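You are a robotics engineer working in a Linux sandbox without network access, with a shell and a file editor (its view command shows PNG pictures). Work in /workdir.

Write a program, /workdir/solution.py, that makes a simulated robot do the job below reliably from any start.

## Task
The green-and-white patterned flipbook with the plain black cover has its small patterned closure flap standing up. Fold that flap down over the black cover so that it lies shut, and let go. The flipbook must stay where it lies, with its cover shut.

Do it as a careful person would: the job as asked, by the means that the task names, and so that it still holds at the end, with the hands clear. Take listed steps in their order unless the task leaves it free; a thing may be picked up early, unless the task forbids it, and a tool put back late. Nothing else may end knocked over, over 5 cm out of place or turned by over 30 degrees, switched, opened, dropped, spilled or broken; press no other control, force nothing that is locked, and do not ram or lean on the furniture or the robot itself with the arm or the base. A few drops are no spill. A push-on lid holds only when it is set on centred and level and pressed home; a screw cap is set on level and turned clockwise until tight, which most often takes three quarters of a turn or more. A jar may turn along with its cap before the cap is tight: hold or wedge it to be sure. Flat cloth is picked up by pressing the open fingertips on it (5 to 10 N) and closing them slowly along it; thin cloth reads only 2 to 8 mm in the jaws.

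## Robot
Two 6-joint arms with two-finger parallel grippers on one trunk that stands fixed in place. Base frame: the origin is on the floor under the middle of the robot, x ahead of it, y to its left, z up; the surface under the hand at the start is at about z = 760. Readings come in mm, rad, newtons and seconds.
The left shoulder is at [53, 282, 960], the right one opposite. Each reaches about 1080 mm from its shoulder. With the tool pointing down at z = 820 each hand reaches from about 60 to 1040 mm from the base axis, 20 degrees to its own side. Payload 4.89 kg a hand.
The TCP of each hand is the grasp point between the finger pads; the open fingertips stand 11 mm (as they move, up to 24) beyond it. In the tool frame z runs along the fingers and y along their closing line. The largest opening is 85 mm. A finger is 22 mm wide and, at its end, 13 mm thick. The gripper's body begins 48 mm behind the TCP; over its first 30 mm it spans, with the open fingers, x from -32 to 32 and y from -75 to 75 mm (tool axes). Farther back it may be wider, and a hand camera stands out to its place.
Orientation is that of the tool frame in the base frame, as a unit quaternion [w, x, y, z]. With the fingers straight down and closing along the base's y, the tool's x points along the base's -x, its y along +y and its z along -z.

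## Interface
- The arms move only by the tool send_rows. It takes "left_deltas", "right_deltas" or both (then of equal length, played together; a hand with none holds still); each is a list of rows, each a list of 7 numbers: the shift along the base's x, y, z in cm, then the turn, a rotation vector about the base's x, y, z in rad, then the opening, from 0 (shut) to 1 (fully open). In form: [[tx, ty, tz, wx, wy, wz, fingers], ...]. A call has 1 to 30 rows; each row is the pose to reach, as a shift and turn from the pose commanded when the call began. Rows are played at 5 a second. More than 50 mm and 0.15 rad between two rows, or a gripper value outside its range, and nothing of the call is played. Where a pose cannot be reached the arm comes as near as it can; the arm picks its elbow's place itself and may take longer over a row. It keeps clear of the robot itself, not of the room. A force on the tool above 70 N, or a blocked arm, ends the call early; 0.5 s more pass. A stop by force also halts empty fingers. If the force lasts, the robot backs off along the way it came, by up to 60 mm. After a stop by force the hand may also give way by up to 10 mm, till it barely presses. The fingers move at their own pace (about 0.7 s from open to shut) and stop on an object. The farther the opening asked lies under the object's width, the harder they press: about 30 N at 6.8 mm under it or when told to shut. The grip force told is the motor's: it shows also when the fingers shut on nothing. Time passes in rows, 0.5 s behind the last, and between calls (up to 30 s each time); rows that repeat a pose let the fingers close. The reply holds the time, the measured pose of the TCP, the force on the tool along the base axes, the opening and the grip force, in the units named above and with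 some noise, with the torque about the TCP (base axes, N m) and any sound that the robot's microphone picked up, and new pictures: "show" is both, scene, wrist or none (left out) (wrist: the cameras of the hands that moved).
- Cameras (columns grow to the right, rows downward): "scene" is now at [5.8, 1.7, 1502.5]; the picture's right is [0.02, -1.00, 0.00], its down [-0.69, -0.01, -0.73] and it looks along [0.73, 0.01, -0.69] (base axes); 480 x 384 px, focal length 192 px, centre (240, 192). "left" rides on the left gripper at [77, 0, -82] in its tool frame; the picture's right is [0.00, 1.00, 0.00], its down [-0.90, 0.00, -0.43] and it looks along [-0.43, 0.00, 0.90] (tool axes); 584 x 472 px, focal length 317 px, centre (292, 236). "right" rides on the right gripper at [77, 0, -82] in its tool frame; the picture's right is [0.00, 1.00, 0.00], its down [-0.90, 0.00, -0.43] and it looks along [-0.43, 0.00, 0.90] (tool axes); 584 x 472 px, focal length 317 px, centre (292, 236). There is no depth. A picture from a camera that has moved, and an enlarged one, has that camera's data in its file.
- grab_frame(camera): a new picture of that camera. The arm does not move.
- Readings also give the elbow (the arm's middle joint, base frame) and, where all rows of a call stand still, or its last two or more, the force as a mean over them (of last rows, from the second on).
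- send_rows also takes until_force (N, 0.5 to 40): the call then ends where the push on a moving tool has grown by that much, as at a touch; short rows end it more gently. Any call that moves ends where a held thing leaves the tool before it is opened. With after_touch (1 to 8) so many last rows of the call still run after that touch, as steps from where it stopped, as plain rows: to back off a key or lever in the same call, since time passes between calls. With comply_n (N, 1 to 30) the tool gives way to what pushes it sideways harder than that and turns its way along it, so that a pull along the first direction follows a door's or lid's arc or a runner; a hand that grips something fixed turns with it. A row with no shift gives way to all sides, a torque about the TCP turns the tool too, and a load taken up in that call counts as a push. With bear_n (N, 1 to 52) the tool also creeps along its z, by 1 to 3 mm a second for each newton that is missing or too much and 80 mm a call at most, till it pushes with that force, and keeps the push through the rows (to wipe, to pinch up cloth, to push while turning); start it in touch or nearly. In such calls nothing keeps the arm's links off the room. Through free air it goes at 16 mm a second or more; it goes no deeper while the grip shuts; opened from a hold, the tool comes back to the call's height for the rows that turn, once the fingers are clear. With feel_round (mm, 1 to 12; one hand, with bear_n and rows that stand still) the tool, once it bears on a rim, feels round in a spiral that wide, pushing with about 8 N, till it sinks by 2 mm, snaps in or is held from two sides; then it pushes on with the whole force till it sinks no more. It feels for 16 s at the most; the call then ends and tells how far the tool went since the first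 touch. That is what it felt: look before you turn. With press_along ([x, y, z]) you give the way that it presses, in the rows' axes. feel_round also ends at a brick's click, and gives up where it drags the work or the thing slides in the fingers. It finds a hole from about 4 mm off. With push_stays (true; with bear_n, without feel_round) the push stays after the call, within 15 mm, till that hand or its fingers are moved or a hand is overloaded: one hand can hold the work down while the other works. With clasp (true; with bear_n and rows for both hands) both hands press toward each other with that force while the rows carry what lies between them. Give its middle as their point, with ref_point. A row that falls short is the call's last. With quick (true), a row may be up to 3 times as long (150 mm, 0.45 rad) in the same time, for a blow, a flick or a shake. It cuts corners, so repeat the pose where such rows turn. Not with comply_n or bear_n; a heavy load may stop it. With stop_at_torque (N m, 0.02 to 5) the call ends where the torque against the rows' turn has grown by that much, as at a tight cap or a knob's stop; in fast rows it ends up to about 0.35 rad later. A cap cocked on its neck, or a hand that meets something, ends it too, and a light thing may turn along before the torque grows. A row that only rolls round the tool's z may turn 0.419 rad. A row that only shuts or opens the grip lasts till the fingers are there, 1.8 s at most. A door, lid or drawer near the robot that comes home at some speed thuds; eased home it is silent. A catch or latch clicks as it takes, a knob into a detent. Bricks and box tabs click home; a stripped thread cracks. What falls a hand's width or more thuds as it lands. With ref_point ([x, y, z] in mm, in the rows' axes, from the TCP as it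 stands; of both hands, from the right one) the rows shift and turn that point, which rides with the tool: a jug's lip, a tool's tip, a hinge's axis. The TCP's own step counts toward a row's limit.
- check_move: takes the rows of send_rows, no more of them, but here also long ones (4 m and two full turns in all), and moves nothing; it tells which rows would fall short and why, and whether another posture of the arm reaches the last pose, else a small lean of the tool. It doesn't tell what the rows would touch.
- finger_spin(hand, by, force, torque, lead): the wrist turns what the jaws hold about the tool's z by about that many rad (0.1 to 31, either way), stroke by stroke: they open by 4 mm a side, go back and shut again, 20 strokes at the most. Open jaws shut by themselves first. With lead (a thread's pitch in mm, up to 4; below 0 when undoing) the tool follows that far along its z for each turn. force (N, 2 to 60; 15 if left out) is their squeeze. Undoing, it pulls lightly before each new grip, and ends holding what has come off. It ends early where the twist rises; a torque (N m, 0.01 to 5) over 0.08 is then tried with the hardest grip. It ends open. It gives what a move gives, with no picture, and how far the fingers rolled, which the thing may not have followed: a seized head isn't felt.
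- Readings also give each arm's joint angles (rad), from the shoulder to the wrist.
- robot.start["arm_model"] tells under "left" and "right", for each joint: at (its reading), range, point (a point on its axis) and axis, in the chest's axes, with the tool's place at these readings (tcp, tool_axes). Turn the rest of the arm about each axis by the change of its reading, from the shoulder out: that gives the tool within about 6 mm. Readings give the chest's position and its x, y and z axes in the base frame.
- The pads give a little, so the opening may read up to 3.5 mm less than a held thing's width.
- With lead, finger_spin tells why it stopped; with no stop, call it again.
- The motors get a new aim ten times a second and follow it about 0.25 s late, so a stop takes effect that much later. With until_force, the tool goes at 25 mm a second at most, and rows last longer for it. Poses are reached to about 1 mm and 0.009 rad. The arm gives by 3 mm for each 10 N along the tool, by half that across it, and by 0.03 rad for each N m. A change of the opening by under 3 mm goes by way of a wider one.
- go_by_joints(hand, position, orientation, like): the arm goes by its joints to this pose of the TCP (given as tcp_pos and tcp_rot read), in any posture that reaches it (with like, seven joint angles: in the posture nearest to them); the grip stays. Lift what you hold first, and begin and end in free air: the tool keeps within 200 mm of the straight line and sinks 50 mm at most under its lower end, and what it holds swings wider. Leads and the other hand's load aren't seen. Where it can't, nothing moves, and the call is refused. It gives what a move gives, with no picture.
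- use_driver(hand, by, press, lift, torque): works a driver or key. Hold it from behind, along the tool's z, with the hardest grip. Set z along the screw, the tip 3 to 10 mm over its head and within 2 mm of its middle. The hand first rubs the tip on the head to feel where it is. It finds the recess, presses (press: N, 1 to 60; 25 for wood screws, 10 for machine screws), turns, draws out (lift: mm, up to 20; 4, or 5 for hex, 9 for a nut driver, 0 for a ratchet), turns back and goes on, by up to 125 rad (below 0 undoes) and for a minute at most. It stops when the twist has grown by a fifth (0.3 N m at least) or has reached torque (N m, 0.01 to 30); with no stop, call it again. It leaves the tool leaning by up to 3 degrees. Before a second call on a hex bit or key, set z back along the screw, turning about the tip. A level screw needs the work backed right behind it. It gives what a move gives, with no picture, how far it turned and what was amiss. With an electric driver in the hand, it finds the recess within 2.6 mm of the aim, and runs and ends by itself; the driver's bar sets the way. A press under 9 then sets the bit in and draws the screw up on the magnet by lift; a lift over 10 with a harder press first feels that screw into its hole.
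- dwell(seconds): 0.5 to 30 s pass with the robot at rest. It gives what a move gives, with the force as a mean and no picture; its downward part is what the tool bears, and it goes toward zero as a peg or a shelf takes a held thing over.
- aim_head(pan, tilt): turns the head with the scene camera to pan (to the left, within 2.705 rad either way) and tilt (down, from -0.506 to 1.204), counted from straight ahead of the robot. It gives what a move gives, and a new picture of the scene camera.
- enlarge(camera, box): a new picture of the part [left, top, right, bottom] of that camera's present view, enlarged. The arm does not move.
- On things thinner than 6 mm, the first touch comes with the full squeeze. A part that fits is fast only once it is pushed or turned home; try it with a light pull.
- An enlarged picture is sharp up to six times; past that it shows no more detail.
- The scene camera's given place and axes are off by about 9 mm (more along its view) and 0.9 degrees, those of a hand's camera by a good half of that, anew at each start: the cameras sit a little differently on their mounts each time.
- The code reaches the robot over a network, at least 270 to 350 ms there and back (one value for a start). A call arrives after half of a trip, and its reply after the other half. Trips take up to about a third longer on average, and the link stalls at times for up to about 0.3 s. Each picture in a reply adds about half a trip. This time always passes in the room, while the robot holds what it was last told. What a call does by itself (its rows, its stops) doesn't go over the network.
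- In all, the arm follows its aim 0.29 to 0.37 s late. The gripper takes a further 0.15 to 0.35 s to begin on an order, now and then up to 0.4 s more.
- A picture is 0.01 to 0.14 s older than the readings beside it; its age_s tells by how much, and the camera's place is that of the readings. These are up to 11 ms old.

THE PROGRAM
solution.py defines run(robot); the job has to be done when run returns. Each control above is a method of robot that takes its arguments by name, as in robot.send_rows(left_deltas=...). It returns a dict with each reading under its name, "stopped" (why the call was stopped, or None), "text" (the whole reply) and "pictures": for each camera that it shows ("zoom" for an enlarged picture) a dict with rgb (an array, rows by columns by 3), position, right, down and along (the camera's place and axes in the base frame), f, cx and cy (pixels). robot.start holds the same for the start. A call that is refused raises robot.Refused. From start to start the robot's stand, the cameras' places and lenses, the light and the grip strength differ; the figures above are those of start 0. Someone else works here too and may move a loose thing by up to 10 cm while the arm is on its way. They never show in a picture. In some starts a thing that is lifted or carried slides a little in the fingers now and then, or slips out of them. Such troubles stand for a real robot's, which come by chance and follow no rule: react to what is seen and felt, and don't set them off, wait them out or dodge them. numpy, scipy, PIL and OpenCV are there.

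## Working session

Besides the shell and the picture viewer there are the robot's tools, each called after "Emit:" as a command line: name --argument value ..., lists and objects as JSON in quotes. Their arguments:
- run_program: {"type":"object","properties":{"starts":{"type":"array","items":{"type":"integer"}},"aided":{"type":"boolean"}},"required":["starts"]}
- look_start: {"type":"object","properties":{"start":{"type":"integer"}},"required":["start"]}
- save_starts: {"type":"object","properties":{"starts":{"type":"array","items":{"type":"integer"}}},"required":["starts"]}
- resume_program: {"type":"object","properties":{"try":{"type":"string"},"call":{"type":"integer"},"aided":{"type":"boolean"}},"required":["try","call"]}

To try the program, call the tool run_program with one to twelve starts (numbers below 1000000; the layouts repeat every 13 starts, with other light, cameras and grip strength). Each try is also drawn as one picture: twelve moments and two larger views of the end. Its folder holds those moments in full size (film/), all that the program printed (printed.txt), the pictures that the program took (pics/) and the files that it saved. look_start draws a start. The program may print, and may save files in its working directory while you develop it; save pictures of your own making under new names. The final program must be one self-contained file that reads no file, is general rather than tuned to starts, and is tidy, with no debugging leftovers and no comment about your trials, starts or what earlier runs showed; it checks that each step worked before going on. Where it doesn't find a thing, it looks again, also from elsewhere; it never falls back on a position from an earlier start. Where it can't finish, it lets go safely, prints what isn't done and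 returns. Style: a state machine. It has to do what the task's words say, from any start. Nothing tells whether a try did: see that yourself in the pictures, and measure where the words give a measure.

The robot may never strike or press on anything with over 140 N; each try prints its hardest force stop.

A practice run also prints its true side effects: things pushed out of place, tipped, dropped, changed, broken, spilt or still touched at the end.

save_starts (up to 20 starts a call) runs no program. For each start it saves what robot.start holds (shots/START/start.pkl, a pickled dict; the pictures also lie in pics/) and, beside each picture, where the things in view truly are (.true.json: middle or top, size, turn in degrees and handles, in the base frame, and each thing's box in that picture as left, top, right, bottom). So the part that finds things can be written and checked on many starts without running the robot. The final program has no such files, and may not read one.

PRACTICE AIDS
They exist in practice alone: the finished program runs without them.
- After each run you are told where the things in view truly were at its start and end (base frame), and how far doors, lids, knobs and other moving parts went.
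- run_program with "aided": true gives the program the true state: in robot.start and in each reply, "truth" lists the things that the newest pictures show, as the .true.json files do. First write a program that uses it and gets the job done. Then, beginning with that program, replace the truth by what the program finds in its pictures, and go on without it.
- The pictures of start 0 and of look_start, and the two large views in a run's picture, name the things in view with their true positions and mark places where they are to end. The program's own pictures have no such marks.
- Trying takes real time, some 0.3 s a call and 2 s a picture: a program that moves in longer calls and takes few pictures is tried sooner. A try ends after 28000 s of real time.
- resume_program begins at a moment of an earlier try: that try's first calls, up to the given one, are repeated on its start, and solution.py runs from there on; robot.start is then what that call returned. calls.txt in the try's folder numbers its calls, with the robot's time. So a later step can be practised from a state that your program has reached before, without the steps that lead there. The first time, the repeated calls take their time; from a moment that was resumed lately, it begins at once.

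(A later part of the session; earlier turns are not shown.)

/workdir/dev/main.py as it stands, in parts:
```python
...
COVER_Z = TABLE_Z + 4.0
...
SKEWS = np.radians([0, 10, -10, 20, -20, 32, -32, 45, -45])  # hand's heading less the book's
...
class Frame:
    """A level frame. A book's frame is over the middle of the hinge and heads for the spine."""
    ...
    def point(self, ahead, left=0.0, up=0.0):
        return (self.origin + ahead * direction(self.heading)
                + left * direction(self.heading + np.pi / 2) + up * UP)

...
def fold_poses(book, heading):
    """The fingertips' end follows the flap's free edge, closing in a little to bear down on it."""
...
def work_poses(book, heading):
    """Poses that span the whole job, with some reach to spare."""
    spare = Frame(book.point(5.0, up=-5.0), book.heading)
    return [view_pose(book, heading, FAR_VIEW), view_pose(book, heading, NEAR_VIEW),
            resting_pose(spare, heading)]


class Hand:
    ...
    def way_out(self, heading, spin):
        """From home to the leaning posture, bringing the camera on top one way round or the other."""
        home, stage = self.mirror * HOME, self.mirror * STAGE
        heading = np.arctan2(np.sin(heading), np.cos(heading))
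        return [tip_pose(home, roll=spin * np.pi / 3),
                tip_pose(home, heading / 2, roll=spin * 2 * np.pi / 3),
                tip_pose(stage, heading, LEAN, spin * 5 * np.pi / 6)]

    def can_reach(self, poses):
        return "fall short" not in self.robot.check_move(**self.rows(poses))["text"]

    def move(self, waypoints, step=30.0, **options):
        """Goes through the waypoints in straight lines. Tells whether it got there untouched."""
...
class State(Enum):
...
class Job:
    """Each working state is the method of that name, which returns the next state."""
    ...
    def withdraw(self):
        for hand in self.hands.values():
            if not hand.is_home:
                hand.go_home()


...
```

```bash
cd /workdir && cat > dev/w1.py <<'E'

# ---- dev harness
KEYS=[567.1,631.4,611.1,589.1,521.4,656.6,542.0,566.5,707.1,690.1,665.0,581.0,532.6]
KEYY=[259.1,341.2,235.5,269.9,205.9,221.9,142.7,234.8,257.7,226.1,227.2,294.0,174.2]
def which(robot):
    p=robot.start['left_tcp_pos']
    return int(np.argmin([abs(p[0]-a)+abs(p[1]-b) for a,b in zip(KEYS,KEYY)]))
class T(Job):
    def __init__(s,robot,cfg):
        super().__init__(robot); s.cfg=dict(cfg); s.trace=[]
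        if cfg.get('left'): s.hands={k:s.hands[k] for k in ('left','right')}
        for name in ('survey','set_out','approach','aim','fold','press','check'):
            setattr(s,name,s.wrap(name,getattr(s,name)))
    def wrap(s,name,f):
        def g():
            if name=='fold' and 'off' in s.cfg:
                a,l=s.cfg.pop('off'); s.book=Frame(s.book.point(a,l),s.book.heading)
            if name=='fold' and 'part' in s.cfg:
                n=s.cfg.pop('part'); poses=fold_poses(s.book,s.heading)
                s.hand.move(poses[:1],step=5.0); s.hand.move(poses[1:n],step=1.5)
                s.trace.append('partial'); return State.CHECK
            r=f()
            if name=='survey' and 'false' in s.cfg:
                a,l,h=s.cfg.pop('false'); s.book=Frame(s.book.point(a,l),s.book.heading+np.radians(h))
            s.trace.append(name+(f"[{s.hand.side[0]}{np.degrees(s.skew):.0f}]" if name in('set_out','approach') and s.hand else '')+(f"({s.trouble})" if name in ('press',) or (name=='fold' and r is not State.PRESS) else ''))
            return r
        return g
def run(robot):
    global SKEWS
    cfg=TESTS[which(robot)]; print('TEST',cfg)
    if 'skew' in cfg: SKEWS=np.radians([cfg['skew']])
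    j=T(robot,cfg); j.run(); print(' '.join(j.trace))
E
cat > dev/c1.py <<'E'
TESTS={0:dict(false=(70,70,10)),1:dict(false=(-100,0,0)),2:dict(false=(100,0,0)),3:dict(false=(0,-100,-15)),
4:dict(left=1),5:dict(skew=20),6:dict(skew=-32),7:dict(off=(4,0)),8:dict(off=(-4,0)),9:dict(off=(30,0)),10:dict(off=(-30,0)),11:dict(part=12),12:dict(left=1)}
E
cat dev/main.py dev/w1.py dev/c1.py > solution.py
```

```text
(no output)
```

Emit:
run_program --starts '[0,1,2,3,4,5,6]' --aided true

```text
start 0: the program ran to its end; ended at 58 s after 30 calls; force stops 0; side effects: none; picture: runs/009_start0/film.png
truly, at the start (base frame, mm): closure flap middle [966.0, -52.0, 776.0], turned to 85.0 degrees (shut 0.0, open 178.0); backing card middle [765.0, -325.0, 760.0], turned -84.0 degrees; white yarn middle [807.0, -287.0, 762.0]; card scrap middle [745.0, 365.0, 760.0], turned -76.0 degrees; black card strip middle [773.0, 225.0, 760.0]; paste pot lid middle [925.0, -350.0, 807.0], turned -90.0 degrees; patterned paper strip middle [799.0, 148.0, 761.0]; mailing envelope middle [775.0, -565.0, 760.0], turned -93.0 degrees; paste pot middle [925.0, -350.0, 785.0], turned -90.0 degrees; punch pliers middle [872.0, -155.0, 771.0], turned -69.0 degrees; felt dauber middle [920.0, -430.0, 795.0], turned -90.0 degrees; red envelope flap middle [809.0, -567.0, 764.0], turned to 7.0 degrees (shut 0.0, open 175.0); punch pliers handle middle [852.0, -120.0, 771.0], turned to -0.0 degrees (shut 0.0, open 19.0); gift tag middle [745.0, 520.0, 760.0], turned 8.0 degrees; white chenille tie middle [915.0, 227.0, 763.0]; corner rounder lever middle [926.0, 395.0, 809.0], turned to -0.0 degrees (shut 0.0, open 16.0)
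truly, at the end (base frame, mm): closure flap middle [979.0, -45.0, 764.0], turned to -0.0 degrees (shut 0.0, open 178.0); card scrap middle [745.0, 365.0, 760.0], turned -76.0 degrees; backing card middle [765.0, -325.0, 760.0], turned -84.0 degrees; black card strip middle [773.0, 225.0, 760.0]; gift tag middle [745.0, 520.0, 760.0], turned 8.0 degrees; white yarn middle [807.0, -287.0, 762.0]; gift tag middle [740.0, 600.0, 760.0], turned -5.0 degrees; mailing envelope middle [775.0, -565.0, 760.0], turned -93.0 degrees; patterned paper strip middle [799.0, 148.0, 761.0]; red envelope flap middle [809.0, -567.0, 764.0], turned to 7.0 degrees (shut 0.0, open 175.0); paste pot lid middle [925.0, -350.0, 807.0], turned -90.0 degrees; corner rounder lever middle [926.0, 395.0, 809.0], turned to -0.0 degrees (shut 0.0, open 16.0); punch pliers middle [872.0, -155.0, 771.0], turned -69.0 degrees; paste pot middle [925.0, -350.0, 785.0], turned -90.0 degrees; felt dauber middle [920.0, -430.0, 795.0], turned -90.0 degrees; corner rounder middle [910.0, 395.0, 783.0], turned -90.0 degrees
truly, parts that move: closure flap turns from 0 (shut) to 178 (open) degrees: 85 at the start, -0 to 85 on the way, -0 at the end; red envelope flap turns from 0 (shut) to 175 (open) degrees: 7 at the start, 7 to 7 on the way, 7 at the end; punch pliers handle turns from 0 (shut) to 19 (open) degrees: -0 at the start, -0 to -0 on the way, -0 at the end; corner rounder lever turns from 0 (shut) to 16 (open) degrees: -0 at the start, -0 to -0 on the way, -0 at the end; black flipbook cover turns from 0 (shut) to 178 (open) degrees: -0 at the start, -0 to -0 on the way, -0 at the end; finished flipbook flap turns from -8 (shut) to 150 (open) degrees: -0 at the start, -0 to -0 on the way, -0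 at the end; finished flipbook cover turns from 0 (shut) to 160 (open) degrees: -0 at the start, -0 to -0 on the way, -0 at the end; blue envelope flap turns from 0 (shut) to 175 (open) degrees: 150 at the start, 150 to 150 on the way, 150 at the end
TEST {'false': (70, 70, 10)}
The flap is at 1 degrees; the book has moved 1 mm.
Done: the flap lies shut on the black cover.
survey set_out[r0] approach[r0] approach[r0] aim fold press(it did not stay down) check

start 1: the program ran to its end; ended at 59 s after 30 calls; force stops 0; side effects: none; picture: runs/009_start1/film.png
truly, at the start (base frame, mm): closure flap middle [916.0, -2.0, 776.0], turned to 85.0 degrees (shut 0.0, open 178.0); backing card middle [715.0, -275.0, 760.0], turned -84.0 degrees; white yarn middle [757.0, -237.0, 762.0]; card scrap middle [695.0, 415.0, 760.0], turned -76.0 degrees; paste pot lid middle [875.0, -300.0, 807.0], turned -90.0 degrees; black card strip middle [723.0, 275.0, 760.0]; paste pot middle [875.0, -300.0, 785.0], turned -90.0 degrees; felt dauber middle [870.0, -380.0, 795.0], turned -90.0 degrees; patterned paper strip middle [749.0, 198.0, 761.0]; punch pliers middle [822.0, -105.0, 771.0], turned -69.0 degrees; corner rounder lever middle [876.0, 445.0, 809.0], turned to -0.0 degrees (shut 0.0, open 16.0); punch pliers handle middle [802.0, -70.0, 771.0], turned to -0.0 degrees (shut 0.0, open 19.0); mailing envelope middle [725.0, -515.0, 760.0], turned -93.0 degrees; red envelope flap middle [759.0, -517.0, 764.0], turned to 7.0 degrees (shut 0.0, open 175.0); gift tag middle [695.0, 570.0, 760.0], turned 8.0 degrees; white chenille tie middle [865.0, 277.0, 763.0]
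truly, at the end (base frame, mm): closure flap middle [929.0, 5.0, 764.0], turned to -0.0 degrees (shut 0.0, open 178.0); card scrap middle [695.0, 415.0, 760.0], turned -76.0 degrees; backing card middle [715.0, -275.0, 760.0], turned -84.0 degrees; black card strip middle [723.0, 275.0, 760.0]; white yarn middle [757.0, -237.0, 762.0]; mailing envelope middle [725.0, -515.0, 760.0], turned -93.0 degrees; patterned paper strip middle [749.0, 198.0, 761.0]; gift tag middle [695.0, 570.0, 760.0], turned 8.0 degrees; red envelope flap middle [759.0, -517.0, 764.0], turned to 7.0 degrees (shut 0.0, open 175.0); paste pot lid middle [875.0, -300.0, 807.0], turned -90.0 degrees; felt dauber middle [870.0, -380.0, 795.0], turned -90.0 degrees; corner rounder lever middle [876.0, 445.0, 809.0], turned to -0.0 degrees (shut 0.0, open 16.0); paste pot middle [875.0, -300.0, 785.0], turned -90.0 degrees; white chenille tie middle [865.0, 277.0, 763.0]; gift tag middle [690.0, 650.0, 760.0], turned -5.0 degrees; corner rounder middle [860.0, 445.0, 783.0], turned -90.0 degrees
truly, parts that move: closure flap turns from 0 (shut) to 178 (open) degrees: 85 at the start, -0 to 85 on the way, -0 at the end; corner rounder lever turns from 0 (shut) to 16 (open) degrees: -0 at the start, -0 to -0 on the way, -0 at the end; punch pliers handle turns from 0 (shut) to 19 (open) degrees: -0 at the start, -0 to -0 on the way, -0 at the end; red envelope flap turns from 0 (shut) to 175 (open) degrees: 7 at the start, 7 to 7 on the way, 7 at the end; black flipbook cover turns from 0 (shut) to 178 (open) degrees: -0 at the start, -0 to -0 on the way, -0 at the end; finished flipbook flap turns from -8 (shut) to 150 (open) degrees: -0 at the start, -0 to -0 on the way, -0 at the end; blue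 envelope flap turns from 0 (shut) to 175 (open) degrees: 150 at the start, 150 to 150 on the way, 150 at the end
TEST {'false': (-100, 0, 0)}
The flap is at 2 degrees; the book has moved 0 mm.
Done: the flap lies shut on the black cover.
survey set_out[r0] approach[r0] approach[r0] aim fold press(it did not stay down) check

start 2: the program ran to its end; ended at 84 s after 43 calls; force stops 0; side effects: none; picture: runs/009_start2/film.png
truly, at the start (base frame, mm): closure flap middle [966.0, -2.0, 776.0], turned to 85.0 degrees (shut 0.0, open 178.0); backing card middle [765.0, -275.0, 760.0], turned -84.0 degrees; white yarn middle [807.0, -237.0, 762.0]; paste pot lid middle [925.0, -300.0, 807.0], turned -90.0 degrees; paste pot middle [925.0, -300.0, 785.0], turned -90.0 degrees; punch pliers middle [872.0, -105.0, 771.0], turned -69.0 degrees; felt dauber middle [920.0, -380.0, 795.0], turned -90.0 degrees; punch pliers handle middle [852.0, -70.0, 771.0], turned to -0.0 degrees (shut 0.0, open 19.0); black card strip middle [773.0, 275.0, 760.0]; mailing envelope middle [775.0, -515.0, 760.0], turned -93.0 degrees; red envelope flap middle [809.0, -517.0, 764.0], turned to 7.0 degrees (shut 0.0, open 175.0); patterned paper strip middle [799.0, 198.0, 761.0]; card scrap middle [745.0, 415.0, 760.0], turned -76.0 degrees; bead dish middle [1035.0, -370.0, 778.0], turned -90.0 degrees; white chenille tie middle [915.0, 277.0, 763.0]; sponge middle [935.0, -580.0, 776.0]
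truly, at the end (base frame, mm): closure flap middle [979.0, 4.0, 764.0], turned to -0.0 degrees (shut 0.0, open 178.0); card scrap middle [745.0, 415.0, 760.0], turned -76.0 degrees; backing card middle [765.0, -275.0, 760.0], turned -84.0 degrees; black card strip middle [773.0, 275.0, 760.0]; white yarn middle [807.0, -237.0, 762.0]; mailing envelope middle [775.0, -515.0, 760.0], turned -93.0 degrees; patterned paper strip middle [799.0, 198.0, 761.0]; gift tag middle [745.0, 570.0, 760.0], turned 8.0 degrees; red envelope flap middle [809.0, -517.0, 764.0], turned to 7.0 degrees (shut 0.0, open 175.0); gift tag middle [740.0, 650.0, 760.0], turned -5.0 degrees; paste pot lid middle [925.0, -300.0, 807.0], turned -90.0 degrees; felt dauber middle [920.0, -380.0, 795.0], turned -90.0 degrees; corner rounder lever middle [926.0, 445.0, 809.0], turned to -0.0 degrees (shut 0.0, open 16.0); journal card middle [855.0, 560.0, 760.0], turned -94.0 degrees; paste pot middle [925.0, -300.0, 785.0], turned -90.0 degrees; white chenille tie middle [915.0, 277.0, 763.0]
truly, parts that move: closure flap turns from 0 (shut) to 178 (open) degrees: 85 at the start, -0 to 85 on the way, -0 at the end; punch pliers handle turns from 0 (shut) to 19 (open) degrees: -0 at the start, -0 to -0 on the way, -0 at the end; red envelope flap turns from 0 (shut) to 175 (open) degrees: 7 at the start, 7 to 7 on the way, 7 at the end; finished flipbook cover turns from 0 (shut) to 160 (open) degrees: -0 at the start, -0 to -0 on the way, -0 at the end; finished flipbook flap turns from -8 (shut) to 150 (open) degrees: -0 at the start, -0 to -0 on the way, -0 at the end; corner rounder lever turns from 0 (shut) to 16 (open) degrees: -0 at the start, -0 to -0 on the way, -0 at the end; black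 flipbook cover turns from 0 (shut) to 178 (open) degrees: -0 at the start, -0 to -0 on the way, -0 at the end; blue envelope flap turns from 0 (shut) to 175 (open) degrees: 150 at the start, 150 to 150 on the way, 150 at the end
TEST {'false': (100, 0, 0)}
The flap is at 0 degrees; the book has moved 0 mm.
Done: the flap lies shut on the black cover.
survey set_out[r0] approach[r0] survey set_out[r0] approach[r0] approach[r0] aim fold press(it did not stay down) check

start 3: the program ran to its end; ended at 58 s after 30 calls; force stops 0; side effects: none; picture: runs/009_start3/film.png
truly, at the start (base frame, mm): closure flap middle [966.0, -52.0, 776.0], turned to 85.0 degrees (shut 0.0, open 178.0); backing card middle [765.0, -325.0, 760.0], turned -84.0 degrees; card scrap middle [745.0, 365.0, 760.0], turned -76.0 degrees; black card strip middle [773.0, 225.0, 760.0]; white yarn middle [807.0, -287.0, 762.0]; patterned paper strip middle [799.0, 148.0, 761.0]; paste pot lid middle [925.0, -350.0, 807.0], turned -90.0 degrees; paste pot middle [925.0, -350.0, 785.0], turned -90.0 degrees; mailing envelope middle [775.0, -565.0, 760.0], turned -93.0 degrees; felt dauber middle [920.0, -430.0, 795.0], turned -90.0 degrees; punch pliers middle [872.0, -155.0, 771.0], turned -69.0 degrees; gift tag middle [745.0, 520.0, 760.0], turned 8.0 degrees; red envelope flap middle [809.0, -567.0, 764.0], turned to 7.0 degrees (shut 0.0, open 175.0); punch pliers handle middle [852.0, -120.0, 771.0], turned to -0.0 degrees (shut 0.0, open 19.0); white chenille tie middle [915.0, 227.0, 763.0]; corner rounder lever middle [926.0, 395.0, 809.0], turned to -0.0 degrees (shut 0.0, open 16.0)
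truly, at the end (base frame, mm): closure flap middle [979.0, -46.0, 764.0], turned to -0.0 degrees (shut 0.0, open 178.0); card scrap middle [745.0, 365.0, 760.0], turned -76.0 degrees; backing card middle [765.0, -325.0, 760.0], turned -84.0 degrees; black card strip middle [773.0, 225.0, 760.0]; gift tag middle [745.0, 520.0, 760.0], turned 8.0 degrees; white yarn middle [807.0, -287.0, 762.0]; gift tag middle [740.0, 600.0, 760.0], turned -5.0 degrees; mailing envelope middle [775.0, -565.0, 760.0], turned -93.0 degrees; patterned paper strip middle [799.0, 148.0, 761.0]; red envelope flap middle [809.0, -567.0, 764.0], turned to 7.0 degrees (shut 0.0, open 175.0); journal card middle [855.0, 510.0, 760.0], turned -94.0 degrees; paste pot lid middle [925.0, -350.0, 807.0], turned -90.0 degrees; corner rounder lever middle [926.0, 395.0, 809.0], turned to -0.0 degrees (shut 0.0, open 16.0); punch pliers middle [872.0, -155.0, 771.0], turned -69.0 degrees; paste pot middle [925.0, -350.0, 785.0], turned -90.0 degrees; felt dauber middle [920.0, -430.0, 795.0], turned -90.0 degrees
truly, parts that move: closure flap turns from 0 (shut) to 178 (open) degrees: 85 at the start, -0 to 85 on the way, -0 at the end; red envelope flap turns from 0 (shut) to 175 (open) degrees: 7 at the start, 7 to 7 on the way, 7 at the end; punch pliers handle turns from 0 (shut) to 19 (open) degrees: -0 at the start, -0 to -0 on the way, -0 at the end; corner rounder lever turns from 0 (shut) to 16 (open) degrees: -0 at the start, -0 to -0 on the way, -0 at the end; finished flipbook cover turns from 0 (shut) to 160 (open) degrees: -0 at the start, -0 to -0 on the way, -0 at the end; black flipbook cover turns from 0 (shut) to 178 (open) degrees: -0 at the start, -0 to -0 on the way, -0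 at the end; blue envelope flap turns from 0 (shut) to 175 (open) degrees: 150 at the start, 150 to 150 on the way, 150 at the end; finished flipbook flap turns from -8 (shut) to 150 (open) degrees: -0 at the start, -0 to -0 on the way, -0 at the end
TEST {'false': (0, -100, -15)}
The flap is at 1 degrees; the book has moved 1 mm.
Done: the flap lies shut on the black cover.
survey set_out[r0] approach[r0] approach[r0] aim fold press(it did not stay down) check

start 4: the program ran to its end; ended at 57 s after 30 calls; force stops 0; side effects: none; picture: runs/009_start4/film.png
truly, at the start (base frame, mm): closure flap middle [916.0, -2.0, 776.0], turned to 85.0 degrees (shut 0.0, open 178.0); backing card middle [715.0, -275.0, 760.0], turned -84.0 degrees; white yarn middle [757.0, -237.0, 762.0]; black card strip middle [723.0, 275.0, 760.0]; patterned paper strip middle [749.0, 198.0, 761.0]; paste pot lid middle [875.0, -300.0, 807.0], turned -90.0 degrees; mailing envelope middle [725.0, -515.0, 760.0], turned -93.0 degrees; card scrap middle [695.0, 415.0, 760.0], turned -76.0 degrees; red envelope flap middle [759.0, -517.0, 764.0], turned to 7.0 degrees (shut 0.0, open 175.0); paste pot middle [875.0, -300.0, 785.0], turned -90.0 degrees; felt dauber middle [870.0, -380.0, 795.0], turned -90.0 degrees; punch pliers middle [822.0, -105.0, 771.0], turned -69.0 degrees; punch pliers handle middle [802.0, -69.0, 771.0], turned to -0.0 degrees (shut 0.0, open 19.0); white chenille tie middle [865.0, 277.0, 763.0]
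truly, at the end (base frame, mm): closure flap middle [929.0, 5.0, 764.0], turned to -0.0 degrees (shut 0.0, open 178.0); card scrap middle [695.0, 415.0, 760.0], turned -76.0 degrees; backing card middle [715.0, -275.0, 760.0], turned -84.0 degrees; black card strip middle [723.0, 275.0, 760.0]; white yarn middle [757.0, -237.0, 762.0]; mailing envelope middle [725.0, -515.0, 760.0], turned -93.0 degrees; patterned paper strip middle [749.0, 198.0, 761.0]; gift tag middle [695.0, 570.0, 760.0], turned 8.0 degrees; red envelope flap middle [759.0, -517.0, 764.0], turned to 7.0 degrees (shut 0.0, open 175.0); paste pot lid middle [875.0, -300.0, 807.0], turned -90.0 degrees; felt dauber middle [870.0, -380.0, 795.0], turned -90.0 degrees; corner rounder lever middle [876.0, 445.0, 809.0], turned to -0.0 degrees (shut 0.0, open 16.0); paste pot middle [875.0, -300.0, 785.0], turned -90.0 degrees; gift tag middle [690.0, 650.0, 760.0], turned -5.0 degrees; corner rounder middle [860.0, 445.0, 783.0], turned -90.0 degrees; white chenille tie middle [891.0, 265.0, 777.0]
truly, parts that move: closure flap turns from 0 (shut) to 178 (open) degrees: 85 at the start, -0 to 85 on the way, -0 at the end; red envelope flap turns from 0 (shut) to 175 (open) degrees: 7 at the start, 7 to 7 on the way, 7 at the end; punch pliers handle turns from 0 (shut) to 19 (open) degrees: -0 at the start, -0 to -0 on the way, -0 at the end; corner rounder lever turns from 0 (shut) to 16 (open) degrees: -0 at the start, -0 to -0 on the way, -0 at the end; finished flipbook cover turns from 0 (shut) to 160 (open) degrees: -0 at the start, -0 to -0 on the way, -0 at the end; finished flipbook flap turns from -8 (shut) to 150 (open) degrees: -0 at the start, -0 to -0 on the way, -0 at the end; black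 flipbook cover turns from 0 (shut) to 178 (open) degrees: -0 at the start, -0 to -0 on the way, -0 at the end; blue envelope flap turns from 0 (shut) to 175 (open) degrees: 150 at the start, 150 to 150 on the way, 150 at the end
TEST {'left': 1}
The flap is at 0 degrees; the book has moved 0 mm.
Done: the flap lies shut on the black cover.
survey set_out[l0] approach[l0] approach[l0] aim fold press(it did not stay down) check

start 5: the program ran to its end; ended at 55 s after 30 calls; force stops 0; side effects: none; picture: runs/009_start5/film.png
truly, at the start (base frame, mm): closure flap middle [966.0, -2.0, 776.0], turned to 85.0 degrees (shut 0.0, open 178.0); black card strip middle [773.0, 275.0, 760.0]; patterned paper strip middle [799.0, 198.0, 761.0]; backing card middle [765.0, -275.0, 760.0], turned -84.0 degrees; white yarn middle [807.0, -237.0, 762.0]; card scrap middle [745.0, 415.0, 760.0], turned -76.0 degrees; mailing envelope middle [775.0, -515.0, 760.0], turned -93.0 degrees; paste pot lid middle [925.0, -300.0, 807.0], turned -90.0 degrees; red envelope flap middle [809.0, -517.0, 764.0], turned to 7.0 degrees (shut 0.0, open 175.0); white chenille tie middle [915.0, 277.0, 763.0]; felt dauber middle [920.0, -380.0, 795.0], turned -90.0 degrees; white chenille tie middle [941.0, 265.0, 777.0]; paste pot middle [925.0, -300.0, 785.0], turned -90.0 degrees; finished flipbook cover middle [951.0, 256.0, 772.0], turned to -0.0 degrees (shut 0.0, open 160.0); finished flipbook middle [953.0, 245.0, 768.0], turned -90.0 degrees; finished flipbook flap middle [961.0, 228.0, 770.0], turned to -0.0 degrees (shut -8.0, open 150.0)
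truly, at the end (base frame, mm): closure flap middle [980.0, 5.0, 764.0], turned to -0.0 degrees (shut 0.0, open 178.0); card scrap middle [745.0, 415.0, 760.0], turned -76.0 degrees; backing card middle [765.0, -275.0, 760.0], turned -84.0 degrees; black card strip middle [773.0, 275.0, 760.0]; white yarn middle [807.0, -237.0, 762.0]; mailing envelope middle [775.0, -515.0, 760.0], turned -93.0 degrees; patterned paper strip middle [799.0, 198.0, 761.0]; red envelope flap middle [809.0, -517.0, 764.0], turned to 7.0 degrees (shut 0.0, open 175.0); gift tag middle [740.0, 650.0, 760.0], turned -5.0 degrees; paste pot lid middle [925.0, -300.0, 807.0], turned -90.0 degrees; felt dauber middle [920.0, -380.0, 795.0], turned -90.0 degrees; corner rounder lever middle [926.0, 445.0, 809.0], turned to -0.0 degrees (shut 0.0, open 16.0); journal card middle [855.0, 560.0, 760.0], turned -94.0 degrees; paste pot middle [925.0, -300.0, 785.0], turned -90.0 degrees; white chenille tie middle [915.0, 277.0, 763.0]; corner rounder middle [910.0, 445.0, 783.0], turned -90.0 degrees
truly, parts that move: closure flap turns from 0 (shut) to 178 (open) degrees: 85 at the start, -0 to 85 on the way, -0 at the end; red envelope flap turns from 0 (shut) to 175 (open) degrees: 7 at the start, 7 to 7 on the way, 7 at the end; finished flipbook cover turns from 0 (shut) to 160 (open) degrees: -0 at the start, -0 to -0 on the way, -0 at the end; finished flipbook flap turns from -8 (shut) to 150 (open) degrees: -0 at the start, -0 to -0 on the way, -0 at the end; corner rounder lever turns from 0 (shut) to 16 (open) degrees: -0 at the start, -0 to -0 on the way, -0 at the end; punch pliers handle turns from 0 (shut) to 19 (open) degrees: -0 at the start, -0 to -0 on the way, -0 at the end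; black flipbook cover turns from 0 (shut) to 178 (open) degrees: -0 at the start, -0 to -0 on the way, -0 at the end; blue envelope flap turns from 0 (shut) to 175 (open) degrees: 150 at the start, 150 to 150 on the way, 150 at the end
TEST {'skew': 20}
The flap is at 2 degrees; the book has moved 1 mm.
Done: the flap lies shut on the black cover.
survey set_out[r20] approach[r20] approach[r20] aim fold press(it did not stay down) check

start 6: the program ran to its end; ended at 31 s after 16 calls; force stops 0; side effects: none; picture: runs/009_start6/film.png
truly, at the start (base frame, mm): closure flap middle [966.0, -52.0, 776.0], turned to 85.0 degrees (shut 0.0, open 178.0); backing card middle [765.0, -325.0, 760.0], turned -84.0 degrees; white yarn middle [807.0, -287.0, 762.0]; mailing envelope middle [775.0, -565.0, 760.0], turned -93.0 degrees; paste pot lid middle [925.0, -350.0, 807.0], turned -90.0 degrees; red envelope flap middle [809.0, -567.0, 764.0], turned to 7.0 degrees (shut 0.0, open 175.0); felt dauber middle [920.0, -430.0, 795.0], turned -90.0 degrees; paste pot middle [925.0, -350.0, 785.0], turned -90.0 degrees; punch pliers middle [872.0, -155.0, 771.0], turned -69.0 degrees; punch pliers handle middle [852.0, -119.0, 771.0], turned to -0.0 degrees (shut 0.0, open 19.0); black card strip middle [773.0, 225.0, 760.0]; patterned paper strip middle [799.0, 148.0, 761.0]; sponge middle [935.0, -630.0, 776.0]; bead dish middle [1035.0, -420.0, 778.0], turned -90.0 degrees; card scrap middle [745.0, 365.0, 760.0], turned -76.0 degrees; bead jar middle [1055.0, -525.0, 804.0], turned -90.0 degrees
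truly, at the end (base frame, mm): closure flap middle [966.0, -52.0, 776.0], turned to 85.0 degrees (shut 0.0, open 178.0); card scrap middle [745.0, 365.0, 760.0], turned -76.0 degrees; backing card middle [765.0, -325.0, 760.0], turned -84.0 degrees; black card strip middle [773.0, 225.0, 760.0]; gift tag middle [745.0, 520.0, 760.0], turned 8.0 degrees; white yarn middle [807.0, -287.0, 762.0]; mailing envelope middle [775.0, -565.0, 760.0], turned -93.0 degrees; patterned paper strip middle [799.0, 148.0, 761.0]; red envelope flap middle [809.0, -567.0, 764.0], turned to 7.0 degrees (shut 0.0, open 175.0); journal card middle [855.0, 510.0, 760.0], turned -94.0 degrees; paste pot lid middle [925.0, -350.0, 807.0], turned -90.0 degrees; punch pliers middle [872.0, -155.0, 771.0], turned -69.0 degrees; corner rounder lever middle [926.0, 395.0, 809.0], turned to -0.0 degrees (shut 0.0, open 16.0); paste pot middle [925.0, -350.0, 785.0], turned -90.0 degrees; felt dauber middle [920.0, -430.0, 795.0], turned -90.0 degrees; corner rounder middle [910.0, 395.0, 783.0], turned -90.0 degrees
truly, parts that move: closure flap turns from 0 (shut) to 178 (open) degrees: 85 at the start, 85 to 85 on the way, 85 at the end; red envelope flap turns from 0 (shut) to 175 (open) degrees: 7 at the start, 7 to 7 on the way, 7 at the end; punch pliers handle turns from 0 (shut) to 19 (open) degrees: -0 at the start, -0 to -0 on the way, -0 at the end; corner rounder lever turns from 0 (shut) to 16 (open) degrees: -0 at the start, -0 to -0 on the way, -0 at the end; black flipbook cover turns from 0 (shut) to 178 (open) degrees: -0 at the start, -0 to -0 on the way, -0 at the end
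TEST {'skew': -32}
Not done: the flap is not known to be shut, as no hand reaches the flipbook.
survey set_out[r-32] approach[r-32] set_out[r-32]
```

Emit:
run_program --starts '[7,8,9,10,11,12]' --aided true

```text
start 7: the program ran to its end; ended at 56 s after 27 calls; force stops 0; side effects: none; picture: runs/010_start7/film.png
truly, at the start (base frame, mm): closure flap middle [916.0, -2.0, 776.0], turned to 85.0 degrees (shut 0.0, open 178.0); backing card middle [715.0, -275.0, 760.0], turned -84.0 degrees; black card strip middle [723.0, 275.0, 760.0]; white yarn middle [757.0, -237.0, 762.0]; paste pot lid middle [875.0, -300.0, 807.0], turned -90.0 degrees; patterned paper strip middle [749.0, 198.0, 761.0]; felt dauber middle [870.0, -380.0, 795.0], turned -90.0 degrees; paste pot middle [875.0, -300.0, 785.0], turned -90.0 degrees; card scrap middle [695.0, 415.0, 760.0], turned -76.0 degrees; mailing envelope middle [725.0, -515.0, 760.0], turned -93.0 degrees; red envelope flap middle [759.0, -517.0, 764.0], turned to 7.0 degrees (shut 0.0, open 175.0); punch pliers middle [822.0, -105.0, 771.0], turned -69.0 degrees; white chenille tie middle [865.0, 277.0, 763.0]; punch pliers handle middle [802.0, -70.0, 771.0], turned to -0.0 degrees (shut 0.0, open 19.0); white chenille tie middle [891.0, 265.0, 777.0]; bead dish middle [985.0, -370.0, 778.0], turned -90.0 degrees
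truly, at the end (base frame, mm): closure flap middle [929.0, 4.0, 764.0], turned to -0.0 degrees (shut 0.0, open 178.0); card scrap middle [695.0, 415.0, 760.0], turned -76.0 degrees; backing card middle [715.0, -275.0, 760.0], turned -84.0 degrees; black card strip middle [723.0, 275.0, 760.0]; white yarn middle [757.0, -237.0, 762.0]; mailing envelope middle [725.0, -515.0, 760.0], turned -93.0 degrees; patterned paper strip middle [749.0, 198.0, 761.0]; gift tag middle [695.0, 570.0, 760.0], turned 8.0 degrees; red envelope flap middle [759.0, -517.0, 764.0], turned to 7.0 degrees (shut 0.0, open 175.0); paste pot lid middle [875.0, -300.0, 807.0], turned -90.0 degrees; felt dauber middle [870.0, -380.0, 795.0], turned -90.0 degrees; corner rounder lever middle [876.0, 445.0, 809.0], turned to -0.0 degrees (shut 0.0, open 16.0); paste pot middle [875.0, -300.0, 785.0], turned -90.0 degrees; white chenille tie middle [865.0, 277.0, 763.0]; gift tag middle [690.0, 650.0, 760.0], turned -5.0 degrees; corner rounder middle [860.0, 445.0, 783.0], turned -90.0 degrees
truly, parts that move: closure flap turns from 0 (shut) to 178 (open) degrees: 85 at the start, -0 to 85 on the way, -0 at the end; red envelope flap turns from 0 (shut) to 175 (open) degrees: 7 at the start, 7 to 7 on the way, 7 at the end; punch pliers handle turns from 0 (shut) to 19 (open) degrees: -0 at the start, -0 to -0 on the way, -0 at the end; finished flipbook cover turns from 0 (shut) to 160 (open) degrees: -0 at the start, -0 to -0 on the way, -0 at the end; corner rounder lever turns from 0 (shut) to 16 (open) degrees: -0 at the start, -0 to -0 on the way, -0 at the end; black flipbook cover turns from 0 (shut) to 178 (open) degrees: -0 at the start, -0 to -0 on the way, -0 at the end; finished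 flipbook flap turns from -8 (shut) to 150 (open) degrees: -0 at the start, -0 to -0 on the way, -0 at the end; blue envelope flap turns from 0 (shut) to 175 (open) degrees: 150 at the start, 150 to 150 on the way, 150 at the end
TEST {'off': (4, 0)}
The flap is at 0 degrees; the book has moved 4 mm.
Done: the flap lies shut on the black cover.
survey set_out[r0] approach[r0] aim fold press(it did not stay down) check

start 8: the program ran to its end; ended at 58 s after 30 calls; force stops 0; side effects: none; picture: runs/010_start8/film.png
truly, at the start (base frame, mm): closure flap middle [966.0, -2.0, 776.0], turned to 85.0 degrees (shut 0.0, open 178.0); backing card middle [765.0, -275.0, 760.0], turned -84.0 degrees; black card strip middle [773.0, 275.0, 760.0]; white yarn middle [807.0, -237.0, 762.0]; patterned paper strip middle [799.0, 198.0, 761.0]; card scrap middle [745.0, 415.0, 760.0], turned -76.0 degrees; white chenille tie middle [915.0, 277.0, 763.0]; punch pliers middle [872.0, -105.0, 771.0], turned -69.0 degrees; white chenille tie middle [941.0, 265.0, 777.0]; paste pot lid middle [925.0, -300.0, 807.0], turned -90.0 degrees; punch pliers handle middle [852.0, -70.0, 771.0], turned to -0.0 degrees (shut 0.0, open 19.0); finished flipbook cover middle [951.0, 256.0, 772.0], turned to -0.0 degrees (shut 0.0, open 160.0); finished flipbook middle [953.0, 245.0, 768.0], turned -90.0 degrees; finished flipbook flap middle [961.0, 228.0, 770.0], turned to -0.0 degrees (shut -8.0, open 150.0); corner rounder lever middle [926.0, 445.0, 809.0], turned to -0.0 degrees (shut 0.0, open 16.0); paste pot middle [925.0, -300.0, 785.0], turned -90.0 degrees
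truly, at the end (base frame, mm): closure flap middle [979.0, 4.0, 764.0], turned to -0.0 degrees (shut 0.0, open 178.0); card scrap middle [745.0, 415.0, 760.0], turned -76.0 degrees; backing card middle [765.0, -275.0, 760.0], turned -84.0 degrees; black card strip middle [773.0, 275.0, 760.0]; white yarn middle [807.0, -237.0, 762.0]; mailing envelope middle [775.0, -515.0, 760.0], turned -93.0 degrees; patterned paper strip middle [799.0, 198.0, 761.0]; gift tag middle [745.0, 570.0, 760.0], turned 8.0 degrees; red envelope flap middle [809.0, -517.0, 764.0], turned to 7.0 degrees (shut 0.0, open 175.0); gift tag middle [740.0, 650.0, 760.0], turned -5.0 degrees; paste pot lid middle [925.0, -300.0, 807.0], turned -90.0 degrees; felt dauber middle [920.0, -380.0, 795.0], turned -90.0 degrees; corner rounder lever middle [926.0, 445.0, 809.0], turned to -0.0 degrees (shut 0.0, open 16.0); journal card middle [855.0, 560.0, 760.0], turned -94.0 degrees; paste pot middle [925.0, -300.0, 785.0], turned -90.0 degrees; white chenille tie middle [915.0, 277.0, 763.0]
truly, parts that move: closure flap turns from 0 (shut) to 178 (open) degrees: 85 at the start, -0 to 85 on the way, -0 at the end; punch pliers handle turns from 0 (shut) to 19 (open) degrees: -0 at the start, -0 to -0 on the way, -0 at the end; finished flipbook cover turns from 0 (shut) to 160 (open) degrees: -0 at the start, -0 to -0 on the way, -0 at the end; finished flipbook flap turns from -8 (shut) to 150 (open) degrees: -0 at the start, -0 to -0 on the way, -0 at the end; corner rounder lever turns from 0 (shut) to 16 (open) degrees: -0 at the start, -0 to -0 on the way, -0 at the end; red envelope flap turns from 0 (shut) to 175 (open) degrees: 7 at the start, 7 to 7 on the way, 7 at the end; black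 flipbook cover turns from 0 (shut) to 178 (open) degrees: -0 at the start, -0 to -0 on the way, -0 at the end; blue envelope flap turns from 0 (shut) to 175 (open) degrees: 150 at the start, 150 to 150 on the way, 150 at the end
TEST {'off': (-4, 0)}
The flap is at 1 degrees; the book has moved 4 mm.
Done: the flap lies shut on the black cover.
survey set_out[r0] approach[r0] approach[r0] aim fold press(it did not stay down) check

start 9: the program ran to its end; ended at 91 s after 47 calls; force stops 0; side effects: none; picture: runs/010_start9/film.png
truly, at the start (base frame, mm): closure flap middle [966.0, -52.0, 776.0], turned to 85.0 degrees (shut 0.0, open 178.0); black card strip middle [773.0, 225.0, 760.0]; patterned paper strip middle [799.0, 148.0, 761.0]; card scrap middle [745.0, 365.0, 760.0], turned -76.0 degrees; backing card middle [765.0, -325.0, 760.0], turned -84.0 degrees; white chenille tie middle [915.0, 227.0, 763.0]; white yarn middle [807.0, -287.0, 762.0]; white chenille tie middle [941.0, 215.0, 777.0]; finished flipbook cover middle [951.0, 206.0, 772.0], turned to -0.0 degrees (shut 0.0, open 160.0); finished flipbook middle [953.0, 195.0, 768.0], turned -90.0 degrees; finished flipbook flap middle [961.0, 178.0, 770.0], turned to -0.0 degrees (shut -8.0, open 150.0); corner rounder middle [910.0, 395.0, 783.0], turned -90.0 degrees; white chenille tie middle [990.0, 182.0, 771.0]; gift tag middle [745.0, 520.0, 760.0], turned 8.0 degrees; round greeting tag middle [987.0, 163.0, 764.0], turned -74.0 degrees; mailing envelope middle [775.0, -565.0, 760.0], turned -93.0 degrees
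truly, at the end (base frame, mm): closure flap middle [980.0, -46.0, 764.0], turned to -0.0 degrees (shut 0.0, open 178.0); card scrap middle [745.0, 365.0, 760.0], turned -76.0 degrees; backing card middle [765.0, -325.0, 760.0], turned -84.0 degrees; black card strip middle [773.0, 225.0, 760.0]; gift tag middle [745.0, 520.0, 760.0], turned 8.0 degrees; white yarn middle [807.0, -287.0, 762.0]; mailing envelope middle [775.0, -565.0, 760.0], turned -93.0 degrees; patterned paper strip middle [799.0, 148.0, 761.0]; red envelope flap middle [809.0, -567.0, 764.0], turned to 7.0 degrees (shut 0.0, open 175.0); journal card middle [855.0, 510.0, 760.0], turned -94.0 degrees; paste pot lid middle [925.0, -350.0, 807.0], turned -90.0 degrees; punch pliers middle [872.0, -155.0, 771.0], turned -69.0 degrees; corner rounder lever middle [926.0, 395.0, 809.0], turned to -0.0 degrees (shut 0.0, open 16.0); paste pot middle [925.0, -350.0, 785.0], turned -90.0 degrees; felt dauber middle [920.0, -430.0, 795.0], turned -90.0 degrees; corner rounder middle [910.0, 395.0, 783.0], turned -90.0 degrees
truly, parts that move: closure flap turns from 0 (shut) to 178 (open) degrees: 85 at the start, -0 to 86 on the way, -0 at the end; finished flipbook cover turns from 0 (shut) to 160 (open) degrees: -0 at the start, -0 to -0 on the way, -0 at the end; finished flipbook flap turns from -8 (shut) to 150 (open) degrees: -0 at the start, -0 to -0 on the way, -0 at the end; red envelope flap turns from 0 (shut) to 175 (open) degrees: 7 at the start, 7 to 7 on the way, 7 at the end; corner rounder lever turns from 0 (shut) to 16 (open) degrees: -0 at the start, -0 to -0 on the way, -0 at the end; punch pliers handle turns from 0 (shut) to 19 (open) degrees: -0 at the start, -0 to -0 on the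 way, -0 at the end; black flipbook cover turns from 0 (shut) to 178 (open) degrees: -0 at the start, -0 to -0 on the way, -0 at the end; blue envelope flap turns from 0 (shut) to 175 (open) degrees: 150 at the start, 150 to 150 on the way, 150 at the end
TEST {'off': (30, 0)}
The flap is at 81 degrees; the book has moved 29 mm.
The flap is at 0 degrees; the book has moved 1 mm.
Done: the flap lies shut on the black cover.
survey set_out[r0] approach[r0] approach[r0] aim fold press(it did not stay down) check approach[r0] approach[r0] aim fold press(it did not stay down) check

start 10: the program ran to its end; ended at 90 s after 48 calls; force stops 0; side effects: none; picture: runs/010_start10/film.png
truly, at the start (base frame, mm): closure flap middle [916.0, -2.0, 776.0], turned to 85.0 degrees (shut 0.0, open 178.0); black card strip middle [723.0, 275.0, 760.0]; patterned paper strip middle [749.0, 198.0, 761.0]; backing card middle [715.0, -275.0, 760.0], turned -84.0 degrees; white yarn middle [757.0, -237.0, 762.0]; paste pot lid middle [875.0, -300.0, 807.0], turned -90.0 degrees; card scrap middle [695.0, 415.0, 760.0], turned -76.0 degrees; white chenille tie middle [865.0, 277.0, 763.0]; punch pliers middle [822.0, -105.0, 771.0], turned -69.0 degrees; white chenille tie middle [891.0, 265.0, 777.0]; paste pot middle [875.0, -300.0, 785.0], turned -90.0 degrees; finished flipbook cover middle [901.0, 256.0, 772.0], turned to -0.0 degrees (shut 0.0, open 160.0); punch pliers handle middle [802.0, -70.0, 771.0], turned to -0.0 degrees (shut 0.0, open 19.0); finished flipbook middle [903.0, 245.0, 768.0], turned -90.0 degrees; finished flipbook flap middle [911.0, 228.0, 770.0], turned to -0.0 degrees (shut -8.0, open 150.0); felt dauber middle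 [870.0, -380.0, 795.0], turned -90.0 degrees
truly, at the end (base frame, mm): closure flap middle [930.0, 4.0, 764.0], turned to -0.0 degrees (shut 0.0, open 178.0); card scrap middle [695.0, 415.0, 760.0], turned -76.0 degrees; backing card middle [715.0, -275.0, 760.0], turned -84.0 degrees; black card strip middle [723.0, 275.0, 760.0]; white yarn middle [757.0, -237.0, 762.0]; mailing envelope middle [725.0, -515.0, 760.0], turned -93.0 degrees; patterned paper strip middle [749.0, 198.0, 761.0]; gift tag middle [695.0, 570.0, 760.0], turned 8.0 degrees; red envelope flap middle [759.0, -517.0, 764.0], turned to 7.0 degrees (shut 0.0, open 175.0); paste pot lid middle [875.0, -300.0, 807.0], turned -90.0 degrees; felt dauber middle [870.0, -380.0, 795.0], turned -90.0 degrees; corner rounder lever middle [876.0, 445.0, 809.0], turned to -0.0 degrees (shut 0.0, open 16.0); paste pot middle [875.0, -300.0, 785.0], turned -90.0 degrees; white chenille tie middle [865.0, 277.0, 763.0]; gift tag middle [690.0, 650.0, 760.0], turned -5.0 degrees; corner rounder middle [860.0, 445.0, 783.0], turned -90.0 degrees
truly, parts that move: closure flap turns from 0 (shut) to 178 (open) degrees: 85 at the start, -0 to 85 on the way, -0 at the end; finished flipbook cover turns from 0 (shut) to 160 (open) degrees: -0 at the start, -0 to -0 on the way, -0 at the end; punch pliers handle turns from 0 (shut) to 19 (open) degrees: -0 at the start, -0 to -0 on the way, -0 at the end; finished flipbook flap turns from -8 (shut) to 150 (open) degrees: -0 at the start, -0 to -0 on the way, -0 at the end; red envelope flap turns from 0 (shut) to 175 (open) degrees: 7 at the start, 7 to 7 on the way, 7 at the end; corner rounder lever turns from 0 (shut) to 16 (open) degrees: -0 at the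 start, -0 to -0 on the way, -0 at the end; black flipbook cover turns from 0 (shut) to 178 (open) degrees: -0 at the start, -0 to -0 on the way, -0 at the end; blue envelope flap turns from 0 (shut) to 175 (open) degrees: 150 at the start, 150 to 150 on the way, 150 at the end
TEST {'off': (-30, 0)}
The flap is at 60 degrees; the book has moved 30 mm.
The flap is at 2 degrees; the book has moved 1 mm.
Done: the flap lies shut on the black cover.
survey set_out[r0] approach[r0] approach[r0] aim fold press(it was not felt to meet the cover) check approach[r0] approach[r0] aim fold press(it did not stay down) check

start 11: the program ran to its end; ended at 74 s after 42 calls; force stops 0; side effects: none; picture: runs/010_start11/film.png
truly, at the start (base frame, mm): closure flap middle [966.0, -2.0, 776.0], turned to 85.0 degrees (shut 0.0, open 178.0); backing card middle [765.0, -275.0, 760.0], turned -84.0 degrees; white yarn middle [807.0, -237.0, 762.0]; black card strip middle [773.0, 275.0, 760.0]; card scrap middle [745.0, 415.0, 760.0], turned -76.0 degrees; patterned paper strip middle [799.0, 198.0, 761.0]; punch pliers middle [872.0, -105.0, 771.0], turned -69.0 degrees; paste pot lid middle [925.0, -300.0, 807.0], turned -90.0 degrees; punch pliers handle middle [852.0, -70.0, 771.0], turned to -0.0 degrees (shut 0.0, open 19.0); paste pot middle [925.0, -300.0, 785.0], turned -90.0 degrees; felt dauber middle [920.0, -380.0, 795.0], turned -90.0 degrees; mailing envelope middle [775.0, -515.0, 760.0], turned -93.0 degrees; red envelope flap middle [809.0, -517.0, 764.0], turned to 7.0 degrees (shut 0.0, open 175.0); gift tag middle [745.0, 570.0, 760.0], turned 8.0 degrees; white chenille tie middle [915.0, 277.0, 763.0]; corner rounder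 lever middle [926.0, 445.0, 809.0], turned to -0.0 degrees (shut 0.0, open 16.0)
truly, at the end (base frame, mm): closure flap middle [980.0, 5.0, 764.0], turned to -0.0 degrees (shut 0.0, open 178.0); card scrap middle [745.0, 415.0, 760.0], turned -76.0 degrees; backing card middle [765.0, -275.0, 760.0], turned -84.0 degrees; black card strip middle [773.0, 275.0, 760.0]; white yarn middle [807.0, -237.0, 762.0]; mailing envelope middle [775.0, -515.0, 760.0], turned -93.0 degrees; patterned paper strip middle [799.0, 198.0, 761.0]; gift tag middle [745.0, 570.0, 760.0], turned 8.0 degrees; red envelope flap middle [809.0, -517.0, 764.0], turned to 7.0 degrees (shut 0.0, open 175.0); gift tag middle [740.0, 650.0, 760.0], turned -5.0 degrees; paste pot lid middle [925.0, -300.0, 807.0], turned -90.0 degrees; felt dauber middle [920.0, -380.0, 795.0], turned -90.0 degrees; corner rounder lever middle [926.0, 445.0, 809.0], turned to -0.0 degrees (shut 0.0, open 16.0); journal card middle [855.0, 560.0, 760.0], turned -94.0 degrees; paste pot middle [925.0, -300.0, 785.0], turned -90.0 degrees; white chenille tie middle [915.0, 277.0, 763.0]
truly, parts that move: closure flap turns from 0 (shut) to 178 (open) degrees: 85 at the start, -0 to 85 on the way, -0 at the end; punch pliers handle turns from 0 (shut) to 19 (open) degrees: -0 at the start, -0 to -0 on the way, -0 at the end; red envelope flap turns from 0 (shut) to 175 (open) degrees: 7 at the start, 7 to 7 on the way, 7 at the end; corner rounder lever turns from 0 (shut) to 16 (open) degrees: -0 at the start, -0 to -0 on the way, -0 at the end; black flipbook cover turns from 0 (shut) to 178 (open) degrees: -0 at the start, -0 to -0 on the way, -0 at the end; blue envelope flap turns from 0 (shut) to 175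 (open) degrees: 150 at the start, 150 to 150 on the way, 150 at the end; finished flipbook flap turns from -8 (shut) to 150 (open) degrees: -0 at the start, -0 to -0 on the way, -0 at the end
TEST {'part': 12}
The flap is at 49 degrees; the book has moved 1 mm.
The flap is at 0 degrees; the book has moved 0 mm.
Done: the flap lies shut on the black cover.
survey set_out[r0] approach[r0] approach[r0] aim partial check approach[r0] aim fold press(it did not stay down) check

start 12: the program ran to its end; ended at 54 s after 27 calls; force stops 0; side effects: none; picture: runs/010_start12/film.png
truly, at the start (base frame, mm): closure flap middle [966.0, -2.0, 776.0], turned to 85.0 degrees (shut 0.0, open 178.0); backing card middle [765.0, -275.0, 760.0], turned -84.0 degrees; white yarn middle [807.0, -237.0, 762.0]; punch pliers middle [872.0, -105.0, 771.0], turned -69.0 degrees; black card strip middle [773.0, 275.0, 760.0]; patterned paper strip middle [799.0, 198.0, 761.0]; punch pliers handle middle [852.0, -70.0, 771.0], turned to -0.0 degrees (shut 0.0, open 19.0); paste pot lid middle [925.0, -300.0, 807.0], turned -90.0 degrees; mailing envelope middle [775.0, -515.0, 760.0], turned -93.0 degrees; paste pot middle [925.0, -300.0, 785.0], turned -90.0 degrees; red envelope flap middle [809.0, -517.0, 764.0], turned to 7.0 degrees (shut 0.0, open 175.0); felt dauber middle [920.0, -380.0, 795.0], turned -90.0 degrees; card scrap middle [745.0, 415.0, 760.0], turned -76.0 degrees
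truly, at the end (base frame, mm): closure flap middle [979.0, 4.0, 764.0], turned to -0.0 degrees (shut 0.0, open 178.0); backing card middle [765.0, -275.0, 760.0], turned -84.0 degrees; black card strip middle [773.0, 275.0, 760.0]; white yarn middle [807.0, -237.0, 762.0]; mailing envelope middle [775.0, -515.0, 760.0], turned -93.0 degrees; patterned paper strip middle [799.0, 198.0, 761.0]; red envelope flap middle [809.0, -517.0, 764.0], turned to 7.0 degrees (shut 0.0, open 175.0); gift tag middle [740.0, 650.0, 760.0], turned -5.0 degrees; paste pot lid middle [925.0, -300.0, 807.0], turned -90.0 degrees; felt dauber middle [920.0, -380.0, 795.0], turned -90.0 degrees; corner rounder lever middle [926.0, 445.0, 809.0], turned to -0.0 degrees (shut 0.0, open 16.0); paste pot middle [925.0, -300.0, 785.0], turned -90.0 degrees; corner rounder middle [910.0, 445.0, 783.0], turned -90.0 degrees; punch pliers middle [872.0, -105.0, 771.0], turned -69.0 degrees; white chenille tie middle [941.0, 265.0, 777.0]
truly, parts that move: closure flap turns from 0 (shut) to 178 (open) degrees: 85 at the start, -0 to 85 on the way, -0 at the end; punch pliers handle turns from 0 (shut) to 19 (open) degrees: -0 at the start, -0 to -0 on the way, -0 at the end; red envelope flap turns from 0 (shut) to 175 (open) degrees: 7 at the start, 7 to 7 on the way, 7 at the end; corner rounder lever turns from 0 (shut) to 16 (open) degrees: -0 at the start, -0 to -0 on the way, -0 at the end; finished flipbook cover turns from 0 (shut) to 160 (open) degrees: -0 at the start, -0 to -0 on the way, -0 at the end; finished flipbook flap turns from -8 (shut) to 150 (open) degrees: -0 at the start, -0 to -0 on the way, -0 at the end; black flipbook cover turns from 0 (shut) to 178 (open) degrees: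 -0 at the start, -0 to -0 on the way, -0 at the end; blue envelope flap turns from 0 (shut) to 175 (open) degrees: 150 at the start, 150 to 150 on the way, 150 at the end
TEST {'left': 1}
The flap is at 1 degrees; the book has moved 1 mm.
Done: the flap lies shut on the black cover.
survey set_out[l0] approach[l0] aim fold press(it did not stay down) check
```

```bash
cd /workdir && cat > dev/w2.py <<'E'

def run(robot):
    global LEAN
    j=Job(robot); j.withdraw()
    for lean in (45,55,65):
        LEAN=np.radians(lean)
        print('LEAN',lean)
        for y in (-150,-50,50,100):
            row=[]
            for x in (867,967,1000,1030,1067):
                book=Frame(np.array([x,y,COVER_Z]),np.radians(26)); res='--'
                for skew,hand,spin in product(np.radians([0,-20,-40]),j.hands.values(),(1,)):
                    h=book.heading+skew
                    sp=1 if hand.side=='right' else -1
                    if any(hand.can_reach(hand.way_out(h,s)+work_poses(book,h)) for s in (sp,-sp)):
                        res=f"{hand.side[0]}{np.degrees(skew):.0f}"; break
                row.append(f"{x}:{res}")
            print(y,row)
E
cat dev/main.py dev/w2.py > solution.py
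```

```text
(no output)
```

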